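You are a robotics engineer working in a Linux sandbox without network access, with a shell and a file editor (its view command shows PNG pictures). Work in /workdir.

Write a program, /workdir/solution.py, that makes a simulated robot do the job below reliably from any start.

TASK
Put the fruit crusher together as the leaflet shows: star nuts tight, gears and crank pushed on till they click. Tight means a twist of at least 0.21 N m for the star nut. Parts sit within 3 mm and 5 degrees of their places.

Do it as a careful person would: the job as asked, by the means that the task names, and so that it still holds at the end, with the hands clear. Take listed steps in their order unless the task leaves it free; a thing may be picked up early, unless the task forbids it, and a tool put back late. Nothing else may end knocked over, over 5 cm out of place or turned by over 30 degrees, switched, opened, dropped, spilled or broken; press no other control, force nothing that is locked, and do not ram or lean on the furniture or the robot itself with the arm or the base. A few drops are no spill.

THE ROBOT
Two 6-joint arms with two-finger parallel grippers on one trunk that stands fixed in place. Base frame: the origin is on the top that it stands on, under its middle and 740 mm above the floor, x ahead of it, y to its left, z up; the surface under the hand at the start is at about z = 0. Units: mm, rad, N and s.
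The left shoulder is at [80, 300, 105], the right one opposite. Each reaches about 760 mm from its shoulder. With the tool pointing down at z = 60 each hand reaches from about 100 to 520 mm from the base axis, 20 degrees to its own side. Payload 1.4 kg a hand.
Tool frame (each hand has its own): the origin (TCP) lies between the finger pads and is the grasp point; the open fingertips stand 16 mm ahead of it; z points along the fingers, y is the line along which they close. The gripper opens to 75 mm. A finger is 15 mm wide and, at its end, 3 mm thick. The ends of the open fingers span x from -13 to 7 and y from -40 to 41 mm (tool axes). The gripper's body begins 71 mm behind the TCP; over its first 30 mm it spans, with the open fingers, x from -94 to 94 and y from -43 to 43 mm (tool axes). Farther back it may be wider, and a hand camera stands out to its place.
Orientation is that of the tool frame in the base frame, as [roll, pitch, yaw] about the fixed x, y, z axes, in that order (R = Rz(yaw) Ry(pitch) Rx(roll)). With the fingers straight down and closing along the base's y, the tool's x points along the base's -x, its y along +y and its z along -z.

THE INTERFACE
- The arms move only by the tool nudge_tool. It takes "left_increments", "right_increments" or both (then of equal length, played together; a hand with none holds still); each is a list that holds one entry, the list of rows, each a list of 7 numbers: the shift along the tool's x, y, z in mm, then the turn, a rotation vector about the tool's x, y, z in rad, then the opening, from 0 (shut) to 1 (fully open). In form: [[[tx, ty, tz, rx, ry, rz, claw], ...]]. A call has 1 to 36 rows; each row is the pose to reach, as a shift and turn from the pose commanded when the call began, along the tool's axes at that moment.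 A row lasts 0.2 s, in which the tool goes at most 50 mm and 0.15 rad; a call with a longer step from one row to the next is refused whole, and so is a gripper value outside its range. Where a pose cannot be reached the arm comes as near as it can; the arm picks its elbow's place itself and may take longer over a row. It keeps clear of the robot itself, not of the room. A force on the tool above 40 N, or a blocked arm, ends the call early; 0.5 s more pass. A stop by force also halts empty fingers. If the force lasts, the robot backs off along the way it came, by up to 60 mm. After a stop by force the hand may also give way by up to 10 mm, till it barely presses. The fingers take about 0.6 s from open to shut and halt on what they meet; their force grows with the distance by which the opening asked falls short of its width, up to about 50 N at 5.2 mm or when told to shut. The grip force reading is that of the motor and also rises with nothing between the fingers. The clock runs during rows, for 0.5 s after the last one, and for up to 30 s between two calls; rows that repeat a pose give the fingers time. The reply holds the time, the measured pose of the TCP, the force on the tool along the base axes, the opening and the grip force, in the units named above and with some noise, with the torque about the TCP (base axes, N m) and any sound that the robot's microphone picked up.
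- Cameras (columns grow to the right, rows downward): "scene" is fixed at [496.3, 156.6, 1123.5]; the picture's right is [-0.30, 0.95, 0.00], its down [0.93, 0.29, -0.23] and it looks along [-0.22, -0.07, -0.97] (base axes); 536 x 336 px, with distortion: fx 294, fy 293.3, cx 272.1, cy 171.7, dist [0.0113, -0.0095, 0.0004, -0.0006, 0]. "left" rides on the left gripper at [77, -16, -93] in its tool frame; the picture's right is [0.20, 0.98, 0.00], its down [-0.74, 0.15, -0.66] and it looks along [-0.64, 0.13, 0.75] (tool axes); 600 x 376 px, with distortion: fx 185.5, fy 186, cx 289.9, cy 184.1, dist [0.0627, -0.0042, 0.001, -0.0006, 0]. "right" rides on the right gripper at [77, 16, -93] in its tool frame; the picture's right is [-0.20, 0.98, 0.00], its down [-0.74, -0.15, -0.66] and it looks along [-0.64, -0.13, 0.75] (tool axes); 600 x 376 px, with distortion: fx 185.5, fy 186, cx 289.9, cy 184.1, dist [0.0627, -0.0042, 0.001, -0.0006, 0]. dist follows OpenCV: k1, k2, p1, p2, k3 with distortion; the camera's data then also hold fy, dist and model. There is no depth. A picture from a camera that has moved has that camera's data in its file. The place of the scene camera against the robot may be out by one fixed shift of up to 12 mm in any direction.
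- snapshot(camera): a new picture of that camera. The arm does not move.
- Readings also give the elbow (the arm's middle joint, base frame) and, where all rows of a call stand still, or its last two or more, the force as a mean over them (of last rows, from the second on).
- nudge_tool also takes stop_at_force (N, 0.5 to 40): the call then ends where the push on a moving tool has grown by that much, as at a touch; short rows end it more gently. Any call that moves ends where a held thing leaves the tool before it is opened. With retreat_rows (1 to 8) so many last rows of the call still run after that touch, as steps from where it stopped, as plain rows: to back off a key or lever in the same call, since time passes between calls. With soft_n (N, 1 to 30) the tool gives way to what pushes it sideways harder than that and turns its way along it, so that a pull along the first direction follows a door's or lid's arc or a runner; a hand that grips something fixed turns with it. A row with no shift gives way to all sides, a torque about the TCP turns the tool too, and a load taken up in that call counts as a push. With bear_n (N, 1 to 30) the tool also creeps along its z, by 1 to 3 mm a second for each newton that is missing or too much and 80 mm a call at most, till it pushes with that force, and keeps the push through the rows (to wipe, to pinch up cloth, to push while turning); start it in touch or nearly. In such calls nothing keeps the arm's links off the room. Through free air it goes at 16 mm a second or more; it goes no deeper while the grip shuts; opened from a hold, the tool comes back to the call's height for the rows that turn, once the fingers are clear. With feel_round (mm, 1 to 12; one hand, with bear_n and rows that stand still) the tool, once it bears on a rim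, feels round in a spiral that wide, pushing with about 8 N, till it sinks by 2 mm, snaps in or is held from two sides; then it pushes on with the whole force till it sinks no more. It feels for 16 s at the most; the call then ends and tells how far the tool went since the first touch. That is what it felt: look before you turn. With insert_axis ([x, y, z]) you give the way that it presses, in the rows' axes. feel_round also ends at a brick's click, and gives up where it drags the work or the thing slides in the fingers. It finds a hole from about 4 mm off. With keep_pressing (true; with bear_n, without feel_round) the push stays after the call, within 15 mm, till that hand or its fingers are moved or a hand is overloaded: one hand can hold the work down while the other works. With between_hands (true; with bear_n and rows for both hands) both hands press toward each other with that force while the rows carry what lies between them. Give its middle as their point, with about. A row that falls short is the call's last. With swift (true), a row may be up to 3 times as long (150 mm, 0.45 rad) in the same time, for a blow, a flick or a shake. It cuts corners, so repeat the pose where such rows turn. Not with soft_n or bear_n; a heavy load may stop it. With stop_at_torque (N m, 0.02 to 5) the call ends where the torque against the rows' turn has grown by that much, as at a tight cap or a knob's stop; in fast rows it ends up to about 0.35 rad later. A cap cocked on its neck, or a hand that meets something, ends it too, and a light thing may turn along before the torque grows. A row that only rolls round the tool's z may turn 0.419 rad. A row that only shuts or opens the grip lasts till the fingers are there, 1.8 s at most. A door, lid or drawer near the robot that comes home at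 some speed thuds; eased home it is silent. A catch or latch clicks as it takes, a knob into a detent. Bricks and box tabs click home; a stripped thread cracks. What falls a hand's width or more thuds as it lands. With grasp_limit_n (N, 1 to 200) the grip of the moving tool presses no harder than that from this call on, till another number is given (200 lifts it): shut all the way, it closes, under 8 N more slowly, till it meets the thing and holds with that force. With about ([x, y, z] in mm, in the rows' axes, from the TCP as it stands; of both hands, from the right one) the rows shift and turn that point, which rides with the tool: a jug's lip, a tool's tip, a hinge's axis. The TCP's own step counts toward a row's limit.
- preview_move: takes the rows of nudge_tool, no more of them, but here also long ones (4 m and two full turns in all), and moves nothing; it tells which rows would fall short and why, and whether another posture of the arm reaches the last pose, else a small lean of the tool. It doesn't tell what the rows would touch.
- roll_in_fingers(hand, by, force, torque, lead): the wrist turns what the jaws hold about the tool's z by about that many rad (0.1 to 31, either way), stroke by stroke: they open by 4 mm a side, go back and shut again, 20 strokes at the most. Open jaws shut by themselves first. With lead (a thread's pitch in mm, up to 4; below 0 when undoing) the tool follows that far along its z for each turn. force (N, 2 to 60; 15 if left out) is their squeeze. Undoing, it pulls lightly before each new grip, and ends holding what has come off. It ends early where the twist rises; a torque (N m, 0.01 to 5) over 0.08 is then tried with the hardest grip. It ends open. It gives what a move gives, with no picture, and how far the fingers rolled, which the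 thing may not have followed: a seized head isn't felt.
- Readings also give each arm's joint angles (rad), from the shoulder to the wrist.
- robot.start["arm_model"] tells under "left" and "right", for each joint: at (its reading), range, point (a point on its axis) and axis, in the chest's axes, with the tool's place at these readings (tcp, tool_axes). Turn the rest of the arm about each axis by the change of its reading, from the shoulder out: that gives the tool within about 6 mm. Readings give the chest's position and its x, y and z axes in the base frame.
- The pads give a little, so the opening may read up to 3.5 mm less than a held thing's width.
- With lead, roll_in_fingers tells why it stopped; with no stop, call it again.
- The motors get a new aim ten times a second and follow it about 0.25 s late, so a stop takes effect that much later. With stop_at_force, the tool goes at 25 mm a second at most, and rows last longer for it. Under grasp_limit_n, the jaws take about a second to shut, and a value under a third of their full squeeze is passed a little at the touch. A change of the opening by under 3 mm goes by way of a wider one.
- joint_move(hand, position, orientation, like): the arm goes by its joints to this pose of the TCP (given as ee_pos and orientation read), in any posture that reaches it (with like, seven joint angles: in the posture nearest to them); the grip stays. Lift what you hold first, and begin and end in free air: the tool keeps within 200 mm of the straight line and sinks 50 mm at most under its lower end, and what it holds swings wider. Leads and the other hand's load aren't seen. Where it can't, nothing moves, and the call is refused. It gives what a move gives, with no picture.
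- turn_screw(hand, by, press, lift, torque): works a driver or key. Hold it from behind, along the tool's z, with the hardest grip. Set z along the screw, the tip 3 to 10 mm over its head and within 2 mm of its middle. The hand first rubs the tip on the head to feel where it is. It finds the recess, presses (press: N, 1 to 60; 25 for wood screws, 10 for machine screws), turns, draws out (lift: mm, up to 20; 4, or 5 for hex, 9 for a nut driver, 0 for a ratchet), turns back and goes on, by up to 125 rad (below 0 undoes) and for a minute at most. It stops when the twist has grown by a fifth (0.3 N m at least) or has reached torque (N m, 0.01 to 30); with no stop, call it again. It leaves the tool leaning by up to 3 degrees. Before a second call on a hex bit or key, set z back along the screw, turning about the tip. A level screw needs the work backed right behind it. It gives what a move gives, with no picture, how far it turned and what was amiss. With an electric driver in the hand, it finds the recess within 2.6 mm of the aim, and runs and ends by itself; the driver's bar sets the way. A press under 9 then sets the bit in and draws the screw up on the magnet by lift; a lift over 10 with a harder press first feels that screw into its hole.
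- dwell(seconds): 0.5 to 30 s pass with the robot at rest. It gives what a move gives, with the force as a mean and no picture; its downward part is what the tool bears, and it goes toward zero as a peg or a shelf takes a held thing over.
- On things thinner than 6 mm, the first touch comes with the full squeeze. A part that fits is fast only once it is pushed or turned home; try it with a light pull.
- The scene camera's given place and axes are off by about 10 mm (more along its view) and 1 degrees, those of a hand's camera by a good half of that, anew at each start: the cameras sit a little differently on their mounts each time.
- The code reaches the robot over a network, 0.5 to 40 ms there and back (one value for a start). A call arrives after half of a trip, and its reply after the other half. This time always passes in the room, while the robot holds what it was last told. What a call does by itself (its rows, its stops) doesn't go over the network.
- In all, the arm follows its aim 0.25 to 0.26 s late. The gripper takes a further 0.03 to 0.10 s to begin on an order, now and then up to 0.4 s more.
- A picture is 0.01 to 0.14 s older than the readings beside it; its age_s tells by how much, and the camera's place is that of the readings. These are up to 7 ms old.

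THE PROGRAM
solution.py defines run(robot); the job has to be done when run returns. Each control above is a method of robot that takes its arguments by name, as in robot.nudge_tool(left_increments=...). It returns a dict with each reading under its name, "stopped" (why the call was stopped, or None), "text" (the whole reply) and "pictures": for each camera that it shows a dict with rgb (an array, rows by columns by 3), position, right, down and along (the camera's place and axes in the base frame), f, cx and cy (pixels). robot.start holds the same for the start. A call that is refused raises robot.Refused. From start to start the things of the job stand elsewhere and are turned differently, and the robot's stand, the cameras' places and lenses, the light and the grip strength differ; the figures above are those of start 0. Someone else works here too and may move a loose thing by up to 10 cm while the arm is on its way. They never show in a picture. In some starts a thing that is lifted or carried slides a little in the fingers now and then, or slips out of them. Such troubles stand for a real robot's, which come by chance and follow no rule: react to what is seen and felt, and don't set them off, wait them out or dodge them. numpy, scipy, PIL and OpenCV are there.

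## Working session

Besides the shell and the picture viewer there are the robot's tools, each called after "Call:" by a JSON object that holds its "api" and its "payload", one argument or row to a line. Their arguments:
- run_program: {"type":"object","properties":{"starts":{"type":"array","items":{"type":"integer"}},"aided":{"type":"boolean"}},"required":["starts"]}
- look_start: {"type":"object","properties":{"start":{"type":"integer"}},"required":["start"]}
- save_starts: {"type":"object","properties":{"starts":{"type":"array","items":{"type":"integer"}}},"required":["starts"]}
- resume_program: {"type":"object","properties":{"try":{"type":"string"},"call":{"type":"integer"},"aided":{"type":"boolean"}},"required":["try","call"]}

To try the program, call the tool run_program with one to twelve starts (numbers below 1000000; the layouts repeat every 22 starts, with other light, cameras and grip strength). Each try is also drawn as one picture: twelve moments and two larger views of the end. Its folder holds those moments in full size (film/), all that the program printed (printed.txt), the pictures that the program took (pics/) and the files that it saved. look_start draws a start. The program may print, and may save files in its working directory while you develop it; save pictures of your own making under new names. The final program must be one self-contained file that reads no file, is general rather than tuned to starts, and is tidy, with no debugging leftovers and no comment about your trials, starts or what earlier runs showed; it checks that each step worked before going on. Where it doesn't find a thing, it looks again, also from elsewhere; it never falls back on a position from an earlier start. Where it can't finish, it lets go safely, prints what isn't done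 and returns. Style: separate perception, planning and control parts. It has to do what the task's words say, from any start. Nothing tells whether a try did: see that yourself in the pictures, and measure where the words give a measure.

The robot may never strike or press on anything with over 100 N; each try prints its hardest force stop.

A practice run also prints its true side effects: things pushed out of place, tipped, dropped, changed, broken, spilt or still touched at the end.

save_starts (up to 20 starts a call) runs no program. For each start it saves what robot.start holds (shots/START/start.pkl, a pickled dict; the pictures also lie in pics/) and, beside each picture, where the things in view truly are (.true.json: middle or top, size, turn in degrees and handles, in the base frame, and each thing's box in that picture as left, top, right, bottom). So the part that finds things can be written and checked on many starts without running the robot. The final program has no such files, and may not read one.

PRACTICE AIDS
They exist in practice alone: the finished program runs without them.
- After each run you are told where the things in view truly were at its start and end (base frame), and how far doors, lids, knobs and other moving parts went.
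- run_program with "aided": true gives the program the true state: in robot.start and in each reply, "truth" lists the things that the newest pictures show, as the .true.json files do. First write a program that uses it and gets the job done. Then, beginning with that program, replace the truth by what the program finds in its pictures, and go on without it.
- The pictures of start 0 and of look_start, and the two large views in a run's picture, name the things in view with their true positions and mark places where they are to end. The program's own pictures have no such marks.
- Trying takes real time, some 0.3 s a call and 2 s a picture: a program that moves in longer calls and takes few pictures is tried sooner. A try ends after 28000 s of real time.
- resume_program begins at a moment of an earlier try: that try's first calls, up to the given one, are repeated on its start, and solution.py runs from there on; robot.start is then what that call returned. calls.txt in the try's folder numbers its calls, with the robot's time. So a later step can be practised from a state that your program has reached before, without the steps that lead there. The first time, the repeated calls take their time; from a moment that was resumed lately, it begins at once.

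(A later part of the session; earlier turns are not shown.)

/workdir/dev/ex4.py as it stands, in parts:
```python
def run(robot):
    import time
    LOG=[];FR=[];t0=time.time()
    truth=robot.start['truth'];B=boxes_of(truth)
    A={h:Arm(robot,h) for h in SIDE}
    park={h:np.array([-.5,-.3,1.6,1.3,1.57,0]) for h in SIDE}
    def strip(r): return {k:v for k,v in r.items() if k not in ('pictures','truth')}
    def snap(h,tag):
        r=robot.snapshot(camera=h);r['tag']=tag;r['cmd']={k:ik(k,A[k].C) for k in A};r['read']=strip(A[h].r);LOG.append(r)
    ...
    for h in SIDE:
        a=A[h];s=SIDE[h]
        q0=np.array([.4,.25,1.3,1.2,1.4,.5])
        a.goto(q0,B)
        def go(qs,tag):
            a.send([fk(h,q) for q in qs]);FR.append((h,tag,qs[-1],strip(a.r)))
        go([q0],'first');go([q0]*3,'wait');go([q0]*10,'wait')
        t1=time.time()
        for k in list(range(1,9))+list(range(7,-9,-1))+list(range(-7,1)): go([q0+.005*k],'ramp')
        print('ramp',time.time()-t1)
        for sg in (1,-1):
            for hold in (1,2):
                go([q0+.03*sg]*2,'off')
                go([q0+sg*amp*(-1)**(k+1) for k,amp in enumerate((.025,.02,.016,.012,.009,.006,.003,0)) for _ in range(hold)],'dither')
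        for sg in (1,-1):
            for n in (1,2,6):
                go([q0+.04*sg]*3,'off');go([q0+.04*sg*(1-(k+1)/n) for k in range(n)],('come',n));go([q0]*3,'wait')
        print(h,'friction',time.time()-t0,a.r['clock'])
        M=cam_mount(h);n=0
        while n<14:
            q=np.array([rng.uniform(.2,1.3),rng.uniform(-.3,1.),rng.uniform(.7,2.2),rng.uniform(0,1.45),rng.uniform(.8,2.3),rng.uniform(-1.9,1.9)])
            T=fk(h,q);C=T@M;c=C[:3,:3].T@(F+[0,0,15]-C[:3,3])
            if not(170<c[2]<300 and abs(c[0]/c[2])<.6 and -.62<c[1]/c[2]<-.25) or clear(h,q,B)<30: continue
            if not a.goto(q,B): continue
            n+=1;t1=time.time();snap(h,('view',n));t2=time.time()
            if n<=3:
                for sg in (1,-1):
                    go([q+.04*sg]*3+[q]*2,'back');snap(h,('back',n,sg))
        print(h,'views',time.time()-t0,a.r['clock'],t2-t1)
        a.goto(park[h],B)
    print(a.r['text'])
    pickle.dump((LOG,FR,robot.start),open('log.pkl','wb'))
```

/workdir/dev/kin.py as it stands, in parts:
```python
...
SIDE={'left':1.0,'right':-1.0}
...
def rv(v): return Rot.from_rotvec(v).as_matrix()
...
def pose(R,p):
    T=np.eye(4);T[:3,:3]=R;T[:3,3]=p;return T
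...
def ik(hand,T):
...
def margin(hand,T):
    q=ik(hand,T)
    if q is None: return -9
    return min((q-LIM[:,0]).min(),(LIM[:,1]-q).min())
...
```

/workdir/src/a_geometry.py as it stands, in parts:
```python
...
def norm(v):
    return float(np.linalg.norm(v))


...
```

Call:
{"api": "run_program", "payload": {
  "starts": [13,17,12],
  "aided": true
}}

```text
start 13: the program crashed; ended at 36 s after 42 calls; force stops 0; side effects: none; picture: runs/007_start13/film.png
truly, at the start (base frame, mm): pulp dish middle [250.0, -40.0, 30.0], turned 90.0 degrees; bearing middle [325.0, -284.0, 29.0], turned 112.0 degrees; bearing middle [429.0, -53.0, 29.0], turned 167.0 degrees; bearing middle [367.0, -87.0, 29.0], turned 150.0 degrees; bearing middle [437.0, 37.0, 29.0], turned -105.0 degrees; long-shafted roller middle [214.0, 309.0, 32.0], turned 0.0 degrees; short-shafted roller middle [299.0, 300.0, 32.0], turned 0.0 degrees; hopper middle [280.0, -190.0, 46.0], turned 90.0 degrees; white gear middle [489.0, 108.0, 22.0], turned -39.0 degrees; black gear middle [403.0, 270.0, 22.0], turned -129.0 degrees; crank middle [318.0, 506.0, 38.0], turned -41.0 degrees; star nut middle [480.0, 213.0, 24.0], turned -137.0 degrees; star nut middle [166.0, 440.0, 24.0], turned 21.0 degrees; crusher board middle [330.0, 120.0, 13.0], turned 90.0 degrees; crusher frame middle [290.0, 110.0, 70.0], turned 90.0 degrees
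truly, at the end (base frame, mm): pulp dish middle [250.0, -40.0, 30.0], turned 90.0 degrees; bearing middle [325.0, -284.0, 29.0], turned 112.0 degrees; bearing middle [429.0, -53.0, 29.0], turned 167.0 degrees; bearing middle [367.0, -87.0, 29.0], turned 150.0 degrees; bearing middle [437.0, 37.0, 29.0], turned -105.0 degrees; long-shafted roller middle [214.0, 309.0, 32.0], turned 0.0 degrees; short-shafted roller middle [299.0, 300.0, 32.0], turned 0.0 degrees; hopper middle [280.0, -190.0, 46.0], turned 90.0 degrees; white gear middle [489.0, 108.0, 22.0], turned -39.0 degrees; black gear middle [403.0, 270.0, 22.0], turned -129.0 degrees; crank middle [318.0, 506.0, 38.0], turned -41.0 degrees; star nut middle [480.0, 213.0, 24.0], turned -137.0 degrees; crusher frame middle [290.0, 110.0, 70.0], turned 90.0 degrees; crusher board middle [330.0, 120.0, 13.0], turned 90.0 degrees
ramp 26.90564513206482
Traceback (most recent call last):
  File "solution.py", line 156, in run
    go([q0+sg*amp*(-1)**(k+1) for k,amp in enumerate((.025,.02,.016,.012,.009,.006,.003,0)) for _ in range(hold)],'dither')
    ~~^^^^^^^^^^^^^^^^^^^^^^^^^^^^^^^^^^^^^^^^^^^^^^^^^^^^^^^^^^^^^^^^^^^^^^^^^^^^^^^^^^^^^^^^^^^^^^^^^^^^^^^^^^^^^^^^^^^^^
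  File "solution.py", line 148, in go
    a.send([fk(h,q) for q in qs]);FR.append((h,tag,qs[-1],strip(a.r)))
    ~~~~~~^^^^^^^^^^^^^^^^^^^^^^^
  File "solution.py", line 103, in send
    s.r=s.robot.nudge_tool(**{s.h+'_increments':[rows]},**kw);s.C=Ts[i:i+36][-1].copy()
        ~~~~~~~~~~~~~~~~~~^^^^^^^^^^^^^^^^^^^^^^^^^^^^^^^^^^^
Refused: row 1 steps farther than a row can; nothing moved

start 17: the program crashed; ended at 37 s after 42 calls; force stops 0; side effects: none; picture: runs/007_start17/film.png
truly, at the start (base frame, mm): pulp dish middle [329.0, -133.0, 30.0], turned 85.0 degrees; bearing middle [472.0, -82.0, 29.0], turned -170.0 degrees; bearing middle [202.0, -171.0, 29.0], turned -121.0 degrees; bearing middle [480.0, -292.0, 29.0], turned 64.0 degrees; bearing middle [525.0, -232.0, 9.0], turned -169.0 degrees; long-shafted roller middle [214.0, 209.0, 32.0], turned 0.0 degrees; short-shafted roller middle [299.0, 200.0, 32.0], turned 0.0 degrees; hopper middle [271.0, -350.0, 46.0], turned 132.0 degrees; white gear middle [511.0, 125.0, 17.0], turned 9.0 degrees; black gear middle [447.0, 100.0, 22.0], turned -107.0 degrees; crank middle [434.0, 189.0, 38.0], turned 168.0 degrees; star nut middle [386.0, 270.0, 24.0], turned 159.0 degrees; crusher board middle [330.0, 20.0, 13.0], turned 90.0 degrees; crusher frame middle [290.0, 10.0, 70.0], turned 90.0 degrees; pink straining cloth middle [399.0, 729.0, 13.0], its own corners [[316.0, 848.0, 1.0], [301.0, 629.0, 2.0], [470.0, 603.0, 2.0], [475.0, 837.0, 1.0]], 37% lying open
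truly, at the end (base frame, mm): pulp dish middle [329.0, -133.0, 30.0], turned 85.0 degrees; bearing middle [472.0, -82.0, 29.0], turned -170.0 degrees; bearing middle [202.0, -171.0, 29.0], turned -121.0 degrees; bearing middle [480.0, -292.0, 29.0], turned 64.0 degrees; bearing middle [525.0, -232.0, 9.0], turned -169.0 degrees; long-shafted roller middle [214.0, 209.0, 32.0], turned 0.0 degrees; short-shafted roller middle [299.0, 200.0, 32.0], turned 0.0 degrees; hopper middle [271.0, -350.0, 46.0], turned 132.0 degrees; white gear middle [511.0, 125.0, 17.0], turned 9.0 degrees; black gear middle [447.0, 100.0, 22.0], turned -107.0 degrees; crank middle [434.0, 189.0, 38.0], turned 168.0 degrees; star nut middle [206.0, 413.0, 24.0], turned 19.0 degrees; star nut middle [386.0, 270.0, 24.0], turned 159.0 degrees; crusher frame middle [290.0, 10.0, 70.0], turned 90.0 degrees; crusher board middle [330.0, 20.0, 13.0], turned 90.0 degrees
ramp 27.648919105529785
Traceback (most recent call last):
  File "solution.py", line 156, in run
    go([q0+sg*amp*(-1)**(k+1) for k,amp in enumerate((.025,.02,.016,.012,.009,.006,.003,0)) for _ in range(hold)],'dither')
    ~~^^^^^^^^^^^^^^^^^^^^^^^^^^^^^^^^^^^^^^^^^^^^^^^^^^^^^^^^^^^^^^^^^^^^^^^^^^^^^^^^^^^^^^^^^^^^^^^^^^^^^^^^^^^^^^^^^^^^^
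  File "solution.py", line 148, in go
    a.send([fk(h,q) for q in qs]);FR.append((h,tag,qs[-1],strip(a.r)))
    ~~~~~~^^^^^^^^^^^^^^^^^^^^^^^
  File "solution.py", line 103, in send
    s.r=s.robot.nudge_tool(**{s.h+'_increments':[rows]},**kw);s.C=Ts[i:i+36][-1].copy()
        ~~~~~~~~~~~~~~~~~~^^^^^^^^^^^^^^^^^^^^^^^^^^^^^^^^^^^
Refused: row 1 steps farther than a row can; nothing moved

start 12: the program crashed; ended at 37 s after 42 calls; force stops 0; side effects: none; picture: runs/007_start12/film.png
truly, at the start (base frame, mm): pulp dish middle [250.0, -140.0, 30.0], turned 90.0 degrees; bearing middle [485.0, -236.0, 29.0], turned -3.0 degrees; bearing middle [494.0, -93.0, 29.0], turned -154.0 degrees; bearing middle [484.0, -308.0, 29.0], turned 105.0 degrees; bearing middle [135.0, 35.0, 17.0], turned 61.0 degrees; long-shafted roller middle [214.0, 209.0, 32.0], turned 0.0 degrees; short-shafted roller middle [299.0, 200.0, 32.0], turned 0.0 degrees; hopper middle [258.0, -324.0, 46.0], turned 103.0 degrees; white gear middle [461.0, 14.0, 22.0], turned -137.0 degrees; black gear middle [472.0, 281.0, 22.0], turned 71.0 degrees; crank middle [450.0, 139.0, 38.0], turned -53.0 degrees; star nut middle [229.0, 430.0, 24.0], turned -179.0 degrees; star nut middle [132.0, 170.0, 12.0], turned -108.0 degrees; crusher board middle [330.0, 20.0, 13.0], turned 90.0 degrees; crusher frame middle [290.0, 10.0, 70.0], turned 90.0 degrees; pink straining cloth middle [399.0, 729.0, 13.0], its own corners [[316.0, 848.0, 1.0], [301.0, 629.0, 2.0], [470.0, 603.0, 2.0], [475.0, 837.0, 1.0]], 37% lying open
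truly, at the end (base frame, mm): pulp dish middle [250.0, -140.0, 30.0], turned 90.0 degrees; bearing middle [485.0, -236.0, 29.0], turned -3.0 degrees; bearing middle [494.0, -93.0, 29.0], turned -154.0 degrees; bearing middle [484.0, -308.0, 29.0], turned 105.0 degrees; bearing middle [135.0, 35.0, 17.0], turned 61.0 degrees; long-shafted roller middle [214.0, 209.0, 32.0], turned 0.0 degrees; short-shafted roller middle [299.0, 200.0, 32.0], turned 0.0 degrees; hopper middle [258.0, -324.0, 46.0], turned 103.0 degrees; white gear middle [461.0, 14.0, 22.0], turned -137.0 degrees; black gear middle [472.0, 281.0, 22.0], turned 71.0 degrees; crank middle [450.0, 139.0, 38.0], turned -53.0 degrees; star nut middle [229.0, 430.0, 24.0], turned -179.0 degrees; crusher frame middle [290.0, 10.0, 70.0], turned 90.0 degrees; crusher board middle [330.0, 20.0, 13.0], turned 90.0 degrees
ramp 27.805540084838867
Traceback (most recent call last):
  File "solution.py", line 156, in run
    go([q0+sg*amp*(-1)**(k+1) for k,amp in enumerate((.025,.02,.016,.012,.009,.006,.003,0)) for _ in range(hold)],'dither')
    ~~^^^^^^^^^^^^^^^^^^^^^^^^^^^^^^^^^^^^^^^^^^^^^^^^^^^^^^^^^^^^^^^^^^^^^^^^^^^^^^^^^^^^^^^^^^^^^^^^^^^^^^^^^^^^^^^^^^^^^
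  File "solution.py", line 148, in go
    a.send([fk(h,q) for q in qs]);FR.append((h,tag,qs[-1],strip(a.r)))
    ~~~~~~^^^^^^^^^^^^^^^^^^^^^^^
  File "solution.py", line 103, in send
    s.r=s.robot.nudge_tool(**{s.h+'_increments':[rows]},**kw);s.C=Ts[i:i+36][-1].copy()
        ~~~~~~~~~~~~~~~~~~^^^^^^^^^^^^^^^^^^^^^^^^^^^^^^^^^^^
Refused: row 1 steps farther than a row can; nothing moved
```

```bash
cd /workdir; for d in runs/007*; do echo $d; head -8 $d/printed.txt; stat -c '%y' $d/log.pkl; done
```

```text
runs/007_start12
ramp 27.805540084838867
Traceback (most recent call last):
  File "solution.py", line 156, in run
    go([q0+sg*amp*(-1)**(k+1) for k,amp in enumerate((.025,.02,.016,.012,.009,.006,.003,0)) for _ in range(hold)],'dither')
runs/007_start13
ramp 26.90564513206482
Traceback (most recent call last):
  File "solution.py", line 156, in run
    go([q0+sg*amp*(-1)**(k+1) for k,amp in enumerate((.025,.02,.016,.012,.009,.006,.003,0)) for _ in range(hold)],'dither')
runs/007_start17
ramp 27.648919105529785
Traceback (most recent call last):
  File "solution.py", line 156, in run
    go([q0+sg*amp*(-1)**(k+1) for k,amp in enumerate((.025,.02,.016,.012,.009,.006,.003,0)) for _ in range(hold)],'dither')stat: cannot statx 'runs/007_start12/log.pkl': No such file or directory
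stat: cannot statx 'runs/007_start13/log.pkl': No such file or directory
stat: cannot statx 'runs/007_start17/log.pkl': No such file or directory
```

```bash
cd /workdir; cat > dev/mock0.py <<'E'
# minimal kinematic mock: checks row limits and reach
import sys,pickle,runpy,os
sys.path.insert(0,'/workdir/dev')
from kin import *
import json
class Mock:
    class Refused(Exception): pass
    def __init__(s,n):
        s.start=pickle.load(open(f'/workdir/shots/{n}/start.pkl','rb'));s.start['truth']=json.load(open(f'/workdir/shots/{n}/pics/000_scene.true.json'))['things']
        s.C={h:pose(Rot.from_euler('xyz',s.start[h+'_orientation']).as_matrix(),s.start[h+'_ee_pos']) for h in SIDE};s.t=0;s.n=0;s.p=0
    def read(s):
        r={k:v for k,v in s.start.items() if k!='pictures'};r.update(stopped=None,text='',clock=s.t);s.n+=1
        for h in SIDE: r[h+'_ee_pos']=s.C[h][:3,3].tolist();r[h+'_orientation']=Rot.from_matrix(s.C[h][:3,:3]).as_euler('xyz').tolist()
        return r
    def joint_move(s,hand,position,orientation): s.C[hand]=pose(Rot.from_euler('xyz',orientation).as_matrix(),position);return s.read()
    def snapshot(s,camera): s.p+=1;return {'pictures':{}}
    def nudge_tool(s,**kw):
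        for h in SIDE:
            if h+'_increments' not in kw: continue
            rows=kw[h+'_increments'][0];assert len(rows)<=36;P=np.eye(4)
            for r in rows:
                D=pose(rv(r[3:6]),r[:3]);assert np.linalg.norm(D[:3,3]-P[:3,3])<=50 and np.linalg.norm(Rot.from_matrix(P[:3,:3].T@D[:3,:3]).as_rotvec())<=.15,'step';P=D
                assert margin(h,s.C[h]@D)>0,('reach',ik(h,s.C[h]@D))
            s.C[h]=s.C[h]@P;s.t+=.2*len(rows)+.5
        return s.read()
if __name__=='__main__':
    f=runpy.run_path('/workdir/solution.py')['run'];os.chdir('/tmp')
    for n in sys.argv[1:]:
        m=Mock(int(n));f(m);print('time',m.t,'calls',m.n,'pics',m.p)
E
python - <<'E'
s=open('/workdir/dev/ex4.py').read()
s=s.replace("for sg in (1,-1):","for sg in (DV,-DV):").replace("def run(robot):","DV=np.array([1,1,-1,1,1,1])\ndef run(robot):").replace("q0+.005*k]","q0+.005*k*DV]").replace("('back',n,sg)","('back',n,sg[0])")
s=s.replace("go([q+.04*sg]*3+[q]*2,'back')","go([q+.03*sg]*3+[q]*2,'back')")
open('/workdir/dev/ex4.py','w').write(s)
E
cat dev/kin.py dev/survey_lib.py dev/ex4.py > solution.py; export OMP_NUM_THREADS=1 OPENBLAS_NUM_THREADS=1; python dev/mock0.py 13 17 12 2>&1 | tail -30
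```

```text
ramp 0.015547513961791992
left friction 0.1011040210723877 68.0
left views 0.7025635242462158 117.8 9.751319885253906e-05
ramp 0.014621734619140625
right friction 0.8128743171691895 187.2999999999995
no path
right views 1.254385232925415 231.8999999999995 8.940696716308594e-05

time 235.7999999999995 calls 170 pics 40
ramp 0.01397562026977539
left friction 0.09963011741638184 68.19999999999999
left views 0.6972706317901611 117.19999999999999 8.368492126464844e-05
ramp 0.009524822235107422
right friction 0.7554972171783447 183.89999999999955
right views 1.0800449848175049 227.29999999999959 0.00011515617370605469

time 230.39999999999958 calls 170 pics 40
ramp 0.01252889633178711
left friction 0.08249092102050781 68.19999999999999
left views 0.5260591506958008 118.19999999999999 6.389617919921875e-05
ramp 0.010173320770263672
right friction 0.5927188396453857 185.6999999999995
right views 1.0201420783996582 234.8999999999995 6.699562072753906e-05

time 238.7999999999995 calls 170 pics 40
```

Call:
{"api": "run_program", "payload": {
  "starts": [13,17,12,34,35,39],
  "aided": true
}}

```text
start 13: the program ran to its end; ended at 243 s after 210 calls; force stops 0; side effects: none; picture: runs/008_start13/film.png
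truly, at the start (base frame, mm): pulp dish middle [250.0, -40.0, 30.0], turned 90.0 degrees; bearing middle [325.0, -284.0, 29.0], turned 112.0 degrees; bearing middle [429.0, -53.0, 29.0], turned 167.0 degrees; bearing middle [367.0, -87.0, 29.0], turned 150.0 degrees; bearing middle [437.0, 37.0, 29.0], turned -105.0 degrees; long-shafted roller middle [214.0, 309.0, 32.0], turned 0.0 degrees; short-shafted roller middle [299.0, 300.0, 32.0], turned 0.0 degrees; hopper middle [280.0, -190.0, 46.0], turned 90.0 degrees; white gear middle [489.0, 108.0, 22.0], turned -39.0 degrees; black gear middle [403.0, 270.0, 22.0], turned -129.0 degrees; crank middle [318.0, 506.0, 38.0], turned -41.0 degrees; star nut middle [480.0, 213.0, 24.0], turned -137.0 degrees; star nut middle [166.0, 440.0, 24.0], turned 21.0 degrees; crusher board middle [330.0, 120.0, 13.0], turned 90.0 degrees; crusher frame middle [290.0, 110.0, 70.0], turned 90.0 degrees
truly, at the end (base frame, mm): pulp dish middle [250.0, -40.0, 30.0], turned 90.0 degrees; bearing middle [325.0, -284.0, 29.0], turned 112.0 degrees; bearing middle [429.0, -53.0, 29.0], turned 167.0 degrees; bearing middle [367.0, -87.0, 29.0], turned 150.0 degrees; bearing middle [437.0, 37.0, 29.0], turned -105.0 degrees; long-shafted roller middle [214.0, 309.0, 32.0], turned 0.0 degrees; short-shafted roller middle [299.0, 300.0, 32.0], turned 0.0 degrees; hopper middle [280.0, -190.0, 46.0], turned 90.0 degrees; white gear middle [489.0, 108.0, 22.0], turned -39.0 degrees; black gear middle [403.0, 270.0, 22.0], turned -129.0 degrees; crank middle [318.0, 506.0, 38.0], turned -41.0 degrees; star nut middle [480.0, 213.0, 24.0], turned -137.0 degrees; star nut middle [166.0, 440.0, 24.0], turned 21.0 degrees; crusher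 frame middle [290.0, 110.0, 70.0], turned 90.0 degrees; crusher board middle [330.0, 120.0, 13.0], turned 90.0 degrees
ramp 25.321760177612305
left friction 74.0151379108429 70.7
left views 147.87253069877625 122.2 1.0018517971038818
ramp 25.243305444717407
right friction 222.4218978881836 193.2
no path
right views 294.9771966934204 239.0 1.0029783248901367
clock: 242.9
left_ee_pos: [277.4, 418.7, 251.3]
left_orientation: [3.141, 0.538, -2.649]
left_wrist_force: [-0.1, 0.3, 0.0]
left_ft_torque: [0.0, 0.0, -0.03]
left_finger_gap: 74.9
left_grip_force: 0.1
left_joint angles: [-0.501, -0.298, 0.0, 1.599, 1.304, 1.566, -0.009]
left_elbow: [10.0, 272.2, 357.1]
right_ee_pos: [282.8, -417.0, 254.3]
right_orientation: [3.139, 0.555, 2.658]
right_wrist_force: [2.9, 1.7, 2.7]
right_ft_torque: [-0.02, -0.12, 0.0]
right_finger_gap: 74.9
right_grip_force: 0.0
right_joint angles: [-0.485, -0.297, 0.0, 1.593, 1.29, 1.569, 0.0]
right_elbow: [9.1, -273.0, 357.0]
right joints allow a turn about the tool's z of: [2.094, -2.269]
chest position: [-0.1, 0.2, 105.0]
chest axes: [[1.0, 0.0, 0.0], [0.0, 1.0, 0.0], [0.0, 0.0, 1.0]]

start 17: the program ran to its end; ended at 242 s after 210 calls; force stops 0; side effects: none; picture: runs/008_start17/film.png
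truly, at the start (base frame, mm): pulp dish middle [329.0, -133.0, 30.0], turned 85.0 degrees; bearing middle [472.0, -82.0, 29.0], turned -170.0 degrees; bearing middle [202.0, -171.0, 29.0], turned -121.0 degrees; bearing middle [480.0, -292.0, 29.0], turned 64.0 degrees; bearing middle [525.0, -232.0, 9.0], turned -169.0 degrees; long-shafted roller middle [214.0, 209.0, 32.0], turned 0.0 degrees; short-shafted roller middle [299.0, 200.0, 32.0], turned 0.0 degrees; hopper middle [271.0, -350.0, 46.0], turned 132.0 degrees; white gear middle [511.0, 125.0, 17.0], turned 9.0 degrees; black gear middle [447.0, 100.0, 22.0], turned -107.0 degrees; crank middle [434.0, 189.0, 38.0], turned 168.0 degrees; star nut middle [386.0, 270.0, 24.0], turned 159.0 degrees; crusher board middle [330.0, 20.0, 13.0], turned 90.0 degrees; crusher frame middle [290.0, 10.0, 70.0], turned 90.0 degrees; pink straining cloth middle [399.0, 729.0, 13.0], its own corners [[316.0, 848.0, 1.0], [301.0, 629.0, 2.0], [470.0, 603.0, 2.0], [475.0, 837.0, 1.0]], 37% lying open
truly, at the end (base frame, mm): pulp dish middle [329.0, -133.0, 30.0], turned 85.0 degrees; bearing middle [472.0, -82.0, 29.0], turned -170.0 degrees; bearing middle [202.0, -171.0, 29.0], turned -121.0 degrees; bearing middle [480.0, -292.0, 29.0], turned 64.0 degrees; bearing middle [525.0, -232.0, 9.0], turned -169.0 degrees; long-shafted roller middle [214.0, 209.0, 32.0], turned 0.0 degrees; short-shafted roller middle [299.0, 200.0, 32.0], turned 0.0 degrees; hopper middle [271.0, -350.0, 46.0], turned 132.0 degrees; white gear middle [511.0, 125.0, 17.0], turned 9.0 degrees; black gear middle [447.0, 100.0, 22.0], turned -107.0 degrees; crank middle [434.0, 189.0, 38.0], turned 168.0 degrees; star nut middle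 [206.0, 413.0, 24.0], turned 19.0 degrees; star nut middle [386.0, 270.0, 24.0], turned 159.0 degrees; crusher frame middle [290.0, 10.0, 70.0], turned 90.0 degrees
ramp 25.116760730743408
left friction 72.73483490943909 72.4
left views 145.5029435157776 123.5 0.9907870292663574
ramp 24.084266662597656
right friction 213.24548959732056 193.1
right views 283.618581533432 238.3 1.3692209720611572
clock: 241.5
left_ee_pos: [277.8, 417.2, 250.7]
left_orientation: [-3.135, 0.532, -2.641]
left_wrist_force: [0.1, 0.5, -0.1]
left_ft_torque: [-0.09, -0.03, -0.02]
left_finger_gap: 75.1
left_grip_force: 0.1
left_joint angles: [-0.497, -0.295, 0.0, 1.599, 1.307, 1.566, 0.003]
left_elbow: [10.0, 272.9, 358.0]
right_ee_pos: [282.3, -418.7, 254.6]
right_orientation: [3.136, 0.553, 2.655]
right_wrist_force: [2.2, 0.4, 1.1]
right_ft_torque: [-0.05, -0.05, 0.02]
right_finger_gap: 75.1
right_grip_force: 0.0
right_joint angles: [-0.494, -0.293, 0.0, 1.59, 1.292, 1.562, -0.007]
right_elbow: [10.1, -272.9, 358.0]
right joints allow a turn about the tool's z of: [2.269, -2.269]
chest position: [0.0, 0.0, 105.0]
chest axes: [[1.0, 0.0, 0.0], [0.0, 1.0, 0.0], [0.0, 0.0, 1.0]]

start 12: the program ran to its end; ended at 246 s after 210 calls; force stops 0; side effects: none; picture: runs/008_start12/film.png
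truly, at the start (base frame, mm): pulp dish middle [250.0, -140.0, 30.0], turned 90.0 degrees; bearing middle [485.0, -236.0, 29.0], turned -3.0 degrees; bearing middle [494.0, -93.0, 29.0], turned -154.0 degrees; bearing middle [484.0, -308.0, 29.0], turned 105.0 degrees; bearing middle [135.0, 35.0, 17.0], turned 61.0 degrees; long-shafted roller middle [214.0, 209.0, 32.0], turned 0.0 degrees; short-shafted roller middle [299.0, 200.0, 32.0], turned 0.0 degrees; hopper middle [258.0, -324.0, 46.0], turned 103.0 degrees; white gear middle [461.0, 14.0, 22.0], turned -137.0 degrees; black gear middle [472.0, 281.0, 22.0], turned 71.0 degrees; crank middle [450.0, 139.0, 38.0], turned -53.0 degrees; star nut middle [229.0, 430.0, 24.0], turned -179.0 degrees; star nut middle [132.0, 170.0, 12.0], turned -108.0 degrees; crusher board middle [330.0, 20.0, 13.0], turned 90.0 degrees; crusher frame middle [290.0, 10.0, 70.0], turned 90.0 degrees; pink straining cloth middle [399.0, 729.0, 13.0], its own corners [[316.0, 848.0, 1.0], [301.0, 629.0, 2.0], [470.0, 603.0, 2.0], [475.0, 837.0, 1.0]], 37% lying open
truly, at the end (base frame, mm): pulp dish middle [250.0, -140.0, 30.0], turned 90.0 degrees; bearing middle [485.0, -236.0, 29.0], turned -3.0 degrees; bearing middle [494.0, -93.0, 29.0], turned -154.0 degrees; bearing middle [484.0, -308.0, 29.0], turned 105.0 degrees; bearing middle [135.0, 35.0, 17.0], turned 61.0 degrees; long-shafted roller middle [214.0, 209.0, 32.0], turned 0.0 degrees; short-shafted roller middle [299.0, 200.0, 32.0], turned 0.0 degrees; hopper middle [258.0, -324.0, 46.0], turned 103.0 degrees; white gear middle [461.0, 14.0, 22.0], turned -137.0 degrees; black gear middle [472.0, 281.0, 22.0], turned 71.0 degrees; crank middle [450.0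, 139.0, 38.0], turned -53.0 degrees; star nut middle [229.0, 430.0, 24.0], turned -179.0 degrees; star nut middle [132.0, 170.0, 12.0], turned -108.0 degrees; pink straining cloth middle [399.0, 729.0, 13.0], its own corners [[316.0, 848.0, 1.0], [301.0, 629.0, 2.0], [470.0, 603.0, 2.0], [475.0, 837.0, 1.0]], 37% lying open
ramp 25.679136991500854
left friction 72.60221910476685 70.9
left views 147.56402277946472 122.0 1.3065359592437744
ramp 22.56749200820923
right friction 214.5468807220459 191.0
right views 294.4817807674408 241.7 1.245028018951416
clock: 245.7
left_ee_pos: [279.1, 419.7, 252.7]
left_orientation: [3.133, 0.547, -2.644]
left_wrist_force: [0.3, 0.7, 0.6]
left_ft_torque: [0.04, 0.0, -0.01]
left_finger_gap: 74.9
left_grip_force: 0.1
left_joint angles: [-0.494, -0.298, 0.0, 1.597, 1.295, 1.58, 0.002]
left_elbow: [9.0, 273.1, 356.9]
right_ee_pos: [279.5, -417.7, 252.5]
right_orientation: [3.138, 0.541, 2.651]
right_wrist_force: [1.3, 1.3, -0.1]
right_ft_torque: [-0.01, -0.03, -0.01]
right_finger_gap: 74.9
right_grip_force: 0.1
right_joint angles: [-0.494, -0.297, 0.0, 1.595, 1.302, 1.566, -0.003]
right_elbow: [10.0, -273.1, 358.1]
right joints allow a turn about the tool's z of: [2.269, -2.269]
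chest position: [-0.1, 0.1, 105.0]
chest axes: [[1.0, 0.0, 0.0], [0.0, 1.0, 0.0], [0.0, 0.0, 1.0]]

start 34: the program ran to its end; ended at 248 s after 210 calls; force stops 0; side effects: none; picture: runs/008_start34/film.png
truly, at the start (base frame, mm): pulp dish middle [250.0, -140.0, 30.0], turned 90.0 degrees; bearing middle [485.0, -236.0, 29.0], turned -3.0 degrees; bearing middle [494.0, -93.0, 29.0], turned -154.0 degrees; bearing middle [484.0, -308.0, 29.0], turned 105.0 degrees; bearing middle [135.0, 35.0, 17.0], turned 61.0 degrees; long-shafted roller middle [214.0, 209.0, 32.0], turned 0.0 degrees; short-shafted roller middle [299.0, 200.0, 32.0], turned 0.0 degrees; hopper middle [258.0, -324.0, 46.0], turned 103.0 degrees; white gear middle [461.0, 14.0, 22.0], turned -137.0 degrees; black gear middle [472.0, 281.0, 22.0], turned 71.0 degrees; crank middle [450.0, 139.0, 38.0], turned -53.0 degrees; star nut middle [229.0, 430.0, 24.0], turned -179.0 degrees; star nut middle [132.0, 170.0, 12.0], turned -108.0 degrees; crusher board middle [330.0, 20.0, 13.0], turned 90.0 degrees; crusher frame middle [290.0, 10.0, 70.0], turned 90.0 degrees; pink straining cloth middle [399.0, 729.0, 13.0], its own corners [[316.0, 848.0, 1.0], [301.0, 629.0, 2.0], [470.0, 603.0, 2.0], [475.0, 837.0, 1.0]], 37% lying open
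truly, at the end (base frame, mm): pulp dish middle [250.0, -140.0, 30.0], turned 90.0 degrees; bearing middle [485.0, -236.0, 29.0], turned -3.0 degrees; bearing middle [494.0, -93.0, 29.0], turned -154.0 degrees; bearing middle [484.0, -308.0, 29.0], turned 105.0 degrees; bearing middle [135.0, 35.0, 17.0], turned 61.0 degrees; long-shafted roller middle [214.0, 209.0, 32.0], turned 0.0 degrees; short-shafted roller middle [299.0, 200.0, 32.0], turned 0.0 degrees; hopper middle [258.0, -324.0, 46.0], turned 103.0 degrees; white gear middle [461.0, 14.0, 22.0], turned -137.0 degrees; black gear middle [472.0, 281.0, 22.0], turned 71.0 degrees; crank middle [450.0, 139.0, 38.0], turned -53.0 degrees; star nut middle [229.0, 430.0, 24.0], turned -179.0 degrees; star nut middle [132.0, 170.0, 12.0], turned -108.0 degrees; pink straining cloth middle [399.0, 729.0, 13.0], its own corners [[316.0, 848.0, 1.0], [301.0, 629.0, 2.0], [470.0, 603.0, 2.0], [475.0, 837.0, 1.0]], 37% lying open
ramp 25.06148886680603
left friction 71.49370765686035 71.9
left views 147.72653937339783 122.9 1.04646635055542
ramp 23.028749227523804
right friction 217.9947156906128 193.5
right views 295.5263247489929 244.4 1.22412109375
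clock: 247.6
left_ee_pos: [279.6, 420.9, 251.6]
left_orientation: [3.136, 0.546, -2.644]
left_wrist_force: [0.7, -0.8, 0.3]
left_ft_torque: [0.04, -0.01, 0.03]
left_finger_gap: 75.0
left_grip_force: 0.0
left_joint angles: [-0.499, -0.295, 0.0, 1.6, 1.292, 1.576, -0.002]
left_elbow: [9.9, 273.1, 358.2]
right_ee_pos: [279.8, -418.6, 247.6]
right_orientation: [-3.133, 0.53, 2.656]
right_wrist_force: [2.1, 0.9, -1.8]
right_ft_torque: [-0.12, -0.07, -0.03]
right_finger_gap: 75.0
right_grip_force: 0.0
right_joint angles: [-0.49, -0.293, 0.0, 1.613, 1.292, 1.578, -0.003]
right_elbow: [10.0, -273.0, 358.0]
right joints allow a turn about the tool's z of: [2.269, -2.269]
chest position: [0.1, 0.0, 104.9]
chest axes: [[1.0, 0.0, 0.0], [0.0, 1.0, 0.0], [0.0, 0.0, 1.0]]

start 35: the program ran to its end; ended at 249 s after 210 calls; force stops 0; side effects: none; picture: runs/008_start35/film.png
truly, at the start (base frame, mm): pulp dish middle [250.0, -40.0, 30.0], turned 90.0 degrees; bearing middle [325.0, -284.0, 29.0], turned 112.0 degrees; bearing middle [429.0, -53.0, 29.0], turned 167.0 degrees; bearing middle [367.0, -87.0, 29.0], turned 150.0 degrees; bearing middle [437.0, 37.0, 29.0], turned -105.0 degrees; long-shafted roller middle [214.0, 309.0, 32.0], turned 0.0 degrees; short-shafted roller middle [299.0, 300.0, 32.0], turned 0.0 degrees; hopper middle [280.0, -190.0, 46.0], turned 90.0 degrees; white gear middle [489.0, 108.0, 22.0], turned -39.0 degrees; black gear middle [403.0, 270.0, 22.0], turned -129.0 degrees; crank middle [318.0, 506.0, 38.0], turned -41.0 degrees; star nut middle [480.0, 213.0, 24.0], turned -137.0 degrees; star nut middle [166.0, 440.0, 24.0], turned 21.0 degrees; crusher board middle [330.0, 120.0, 13.0], turned 90.0 degrees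; crusher frame middle [290.0, 110.0, 70.0], turned 90.0 degrees
truly, at the end (base frame, mm): pulp dish middle [250.0, -40.0, 30.0], turned 90.0 degrees; bearing middle [325.0, -284.0, 29.0], turned 112.0 degrees; bearing middle [429.0, -53.0, 29.0], turned 167.0 degrees; bearing middle [367.0, -87.0, 29.0], turned 150.0 degrees; bearing middle [437.0, 37.0, 29.0], turned -105.0 degrees; long-shafted roller middle [214.0, 309.0, 32.0], turned 0.0 degrees; short-shafted roller middle [299.0, 300.0, 32.0], turned 0.0 degrees; hopper middle [280.0, -190.0, 46.0], turned 90.0 degrees; white gear middle [489.0, 108.0, 22.0], turned -39.0 degrees; black gear middle [403.0, 270.0, 22.0], turned -129.0 degrees; crank middle [318.0, 506.0, 38.0], turned -41.0 degrees; star nut middle [480.0, 213.0, 24.0], turned -137.0 degrees; star nut middle [166.0, 440.0, 24.0], turned 21.0 degrees; crusher frame middle [290.0, 110.0, 70.0], turned 90.0 degrees; crusher board middle [330.0, 120.0, 13.0], turned 90.0 degrees
ramp 25.123093128204346
left friction 72.5751850605011 71.3
left views 143.91545414924622 114.5 1.143125057220459
ramp 23.697574615478516
right friction 213.75768375396729 184.3
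right views 301.7126097679138 243.7 1.0469284057617188
clock: 249.1
left_ee_pos: [280.4, 417.3, 252.3]
left_orientation: [3.142, 0.539, -2.651]
left_wrist_force: [0.0, 0.7, 1.6]
left_ft_torque: [-0.02, -0.04, -0.07]
left_finger_gap: 75.0
left_grip_force: 0.0
left_joint angles: [-0.489, -0.293, 0.0, 1.593, 1.302, 1.573, 0.0]
left_elbow: [10.0, 273.8, 358.1]
right_ee_pos: [283.8, -416.6, 254.0]
right_orientation: [3.14, 0.55, 2.656]
right_wrist_force: [4.0, 0.3, 3.5]
right_ft_torque: [-0.07, -0.06, 0.11]
right_finger_gap: 75.0
right_grip_force: 0.0
right_joint angles: [-0.48, -0.29, 0.0, 1.587, 1.293, 1.573, 0.005]
right_elbow: [11.0, -274.1, 358.0]
right joints allow a turn about the tool's z of: [2.094, -2.269]
chest position: [-0.1, -0.1, 105.0]
chest axes: [[1.0, 0.0, 0.0], [0.0, 1.0, 0.0], [0.0, 0.0, 1.0]]

start 39: the program ran to its end; ended at 249 s after 210 calls; force stops 0; side effects: none; picture: runs/008_start39/film.png
truly, at the start (base frame, mm): pulp dish middle [329.0, -133.0, 30.0], turned 85.0 degrees; bearing middle [472.0, -82.0, 29.0], turned -170.0 degrees; bearing middle [202.0, -171.0, 29.0], turned -121.0 degrees; bearing middle [480.0, -292.0, 29.0], turned 64.0 degrees; bearing middle [525.0, -232.0, 9.0], turned -169.0 degrees; long-shafted roller middle [214.0, 209.0, 32.0], turned 0.0 degrees; short-shafted roller middle [299.0, 200.0, 32.0], turned 0.0 degrees; hopper middle [271.0, -350.0, 46.0], turned 132.0 degrees; white gear middle [511.0, 125.0, 17.0], turned 9.0 degrees; black gear middle [447.0, 100.0, 22.0], turned -107.0 degrees; crank middle [434.0, 189.0, 38.0], turned 168.0 degrees; star nut middle [206.0, 413.0, 24.0], turned 19.0 degrees; star nut middle [386.0, 270.0, 24.0], turned 159.0 degrees; crusher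 board middle [330.0, 20.0, 13.0], turned 90.0 degrees; crusher frame middle [290.0, 10.0, 70.0], turned 90.0 degrees; pink straining cloth middle [399.0, 729.0, 13.0], its own corners [[316.0, 848.0, 1.0], [301.0, 629.0, 2.0], [470.0, 603.0, 2.0], [475.0, 837.0, 1.0]], 37% lying open
truly, at the end (base frame, mm): pulp dish middle [329.0, -133.0, 30.0], turned 85.0 degrees; bearing middle [472.0, -82.0, 29.0], turned -170.0 degrees; bearing middle [202.0, -171.0, 29.0], turned -121.0 degrees; bearing middle [480.0, -292.0, 29.0], turned 64.0 degrees; bearing middle [525.0, -232.0, 9.0], turned -169.0 degrees; long-shafted roller middle [214.0, 209.0, 32.0], turned 0.0 degrees; short-shafted roller middle [299.0, 200.0, 32.0], turned 0.0 degrees; hopper middle [271.0, -350.0, 46.0], turned 132.0 degrees; white gear middle [511.0, 125.0, 17.0], turned 9.0 degrees; black gear middle [447.0, 100.0, 22.0], turned -107.0 degrees; crank middle [434.0, 189.0, 38.0], turned 168.0 degrees; star nut middle [206.0, 413.0, 24.0], turned 19.0 degrees; star nut middle [386.0, 270.0, 24.0], turned 159.0 degrees; pink straining cloth middle [399.0, 729.0, 13.0], its own corners [[316.0, 848.0, 1.0], [301.0, 629.0, 2.0], [470.0, 603.0, 2.0], [475.0, 837.0, 1.0]], 37% lying open; crusher frame middle [290.0, 10.0, 70.0], turned 90.0 degrees
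ramp 24.73594331741333
left friction 68.26430630683899 70.8
left views 146.57288217544556 127.8 1.2523934841156006
ramp 23.881187677383423
right friction 214.252051115036 198.8
right views 289.6199607849121 246.7 1.24595046043396
clock: 249.4
left_ee_pos: [277.5, 418.8, 251.3]
left_orientation: [3.135, 0.543, -2.651]
left_wrist_force: [1.2, 0.2, -0.1]
left_ft_torque: [0.07, 0.01, 0.01]
left_finger_gap: 75.0
left_grip_force: 0.0
left_joint angles: [-0.496, -0.304, 0.0, 1.606, 1.295, 1.574, -0.005]
left_elbow: [8.1, 272.1, 356.9]
right_ee_pos: [281.3, -418.5, 247.8]
right_orientation: [3.128, 0.534, 2.636]
right_wrist_force: [0.4, 2.1, -3.2]
right_ft_torque: [0.0, -0.09, -0.09]
right_finger_gap: 75.0
right_grip_force: 0.1
right_joint angles: [-0.499, -0.293, 0.0, 1.611, 1.288, 1.56, 0.005]
right_elbow: [11.1, -272.9, 357.9]
right joints allow a turn about the tool's z of: [2.269, -2.269]
chest position: [0.0, -0.0, 104.9]
chest axes: [[1.0, 0.0, 0.0], [0.0, 1.0, 0.0], [0.0, 0.0, 1.0]]
```

```bash
cd /workdir; for d in runs/008*; do echo $d; grep -E "friction|views" $d/printed.txt; stat -c '%y' $d/log.pkl; done
```

```text
runs/008_start12
left friction 72.60221910476685 70.9
left views 147.56402277946472 122.0 1.3065359592437744
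right friction 214.5468807220459 191.0
right views 294.4817807674408 241.7 1.245028018951416
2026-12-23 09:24:32.924464895 +0000
runs/008_start13
left friction 74.0151379108429 70.7
left views 147.87253069877625 122.2 1.0018517971038818
right friction 222.4218978881836 193.2
right views 294.9771966934204 239.0 1.0029783248901367
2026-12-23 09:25:04.592463473 +0000
runs/008_start17
left friction 72.73483490943909 72.4
left views 145.5029435157776 123.5 0.9907870292663574
right friction 213.24548959732056 193.1
right views 283.618581533432 238.3 1.3692209720611572
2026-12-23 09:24:47.416464245 +0000
runs/008_start34
left friction 71.49370765686035 71.9
left views 147.72653937339783 122.9 1.04646635055542
right friction 217.9947156906128 193.5
right views 295.5263247489929 244.4 1.22412109375
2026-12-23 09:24:33.948464849 +0000
runs/008_start35
left friction 72.5751850605011 71.3
left views 143.91545414924622 114.5 1.143125057220459
right friction 213.75768375396729 184.3
right views 301.7126097679138 243.7 1.0469284057617188
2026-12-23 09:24:47.412464245 +0000
runs/008_start39
left friction 68.26430630683899 70.8
left views 146.57288217544556 127.8 1.2523934841156006
right friction 214.252051115036 198.8
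right views 289.6199607849121 246.7 1.24595046043396
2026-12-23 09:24:26.424465187 +0000
```

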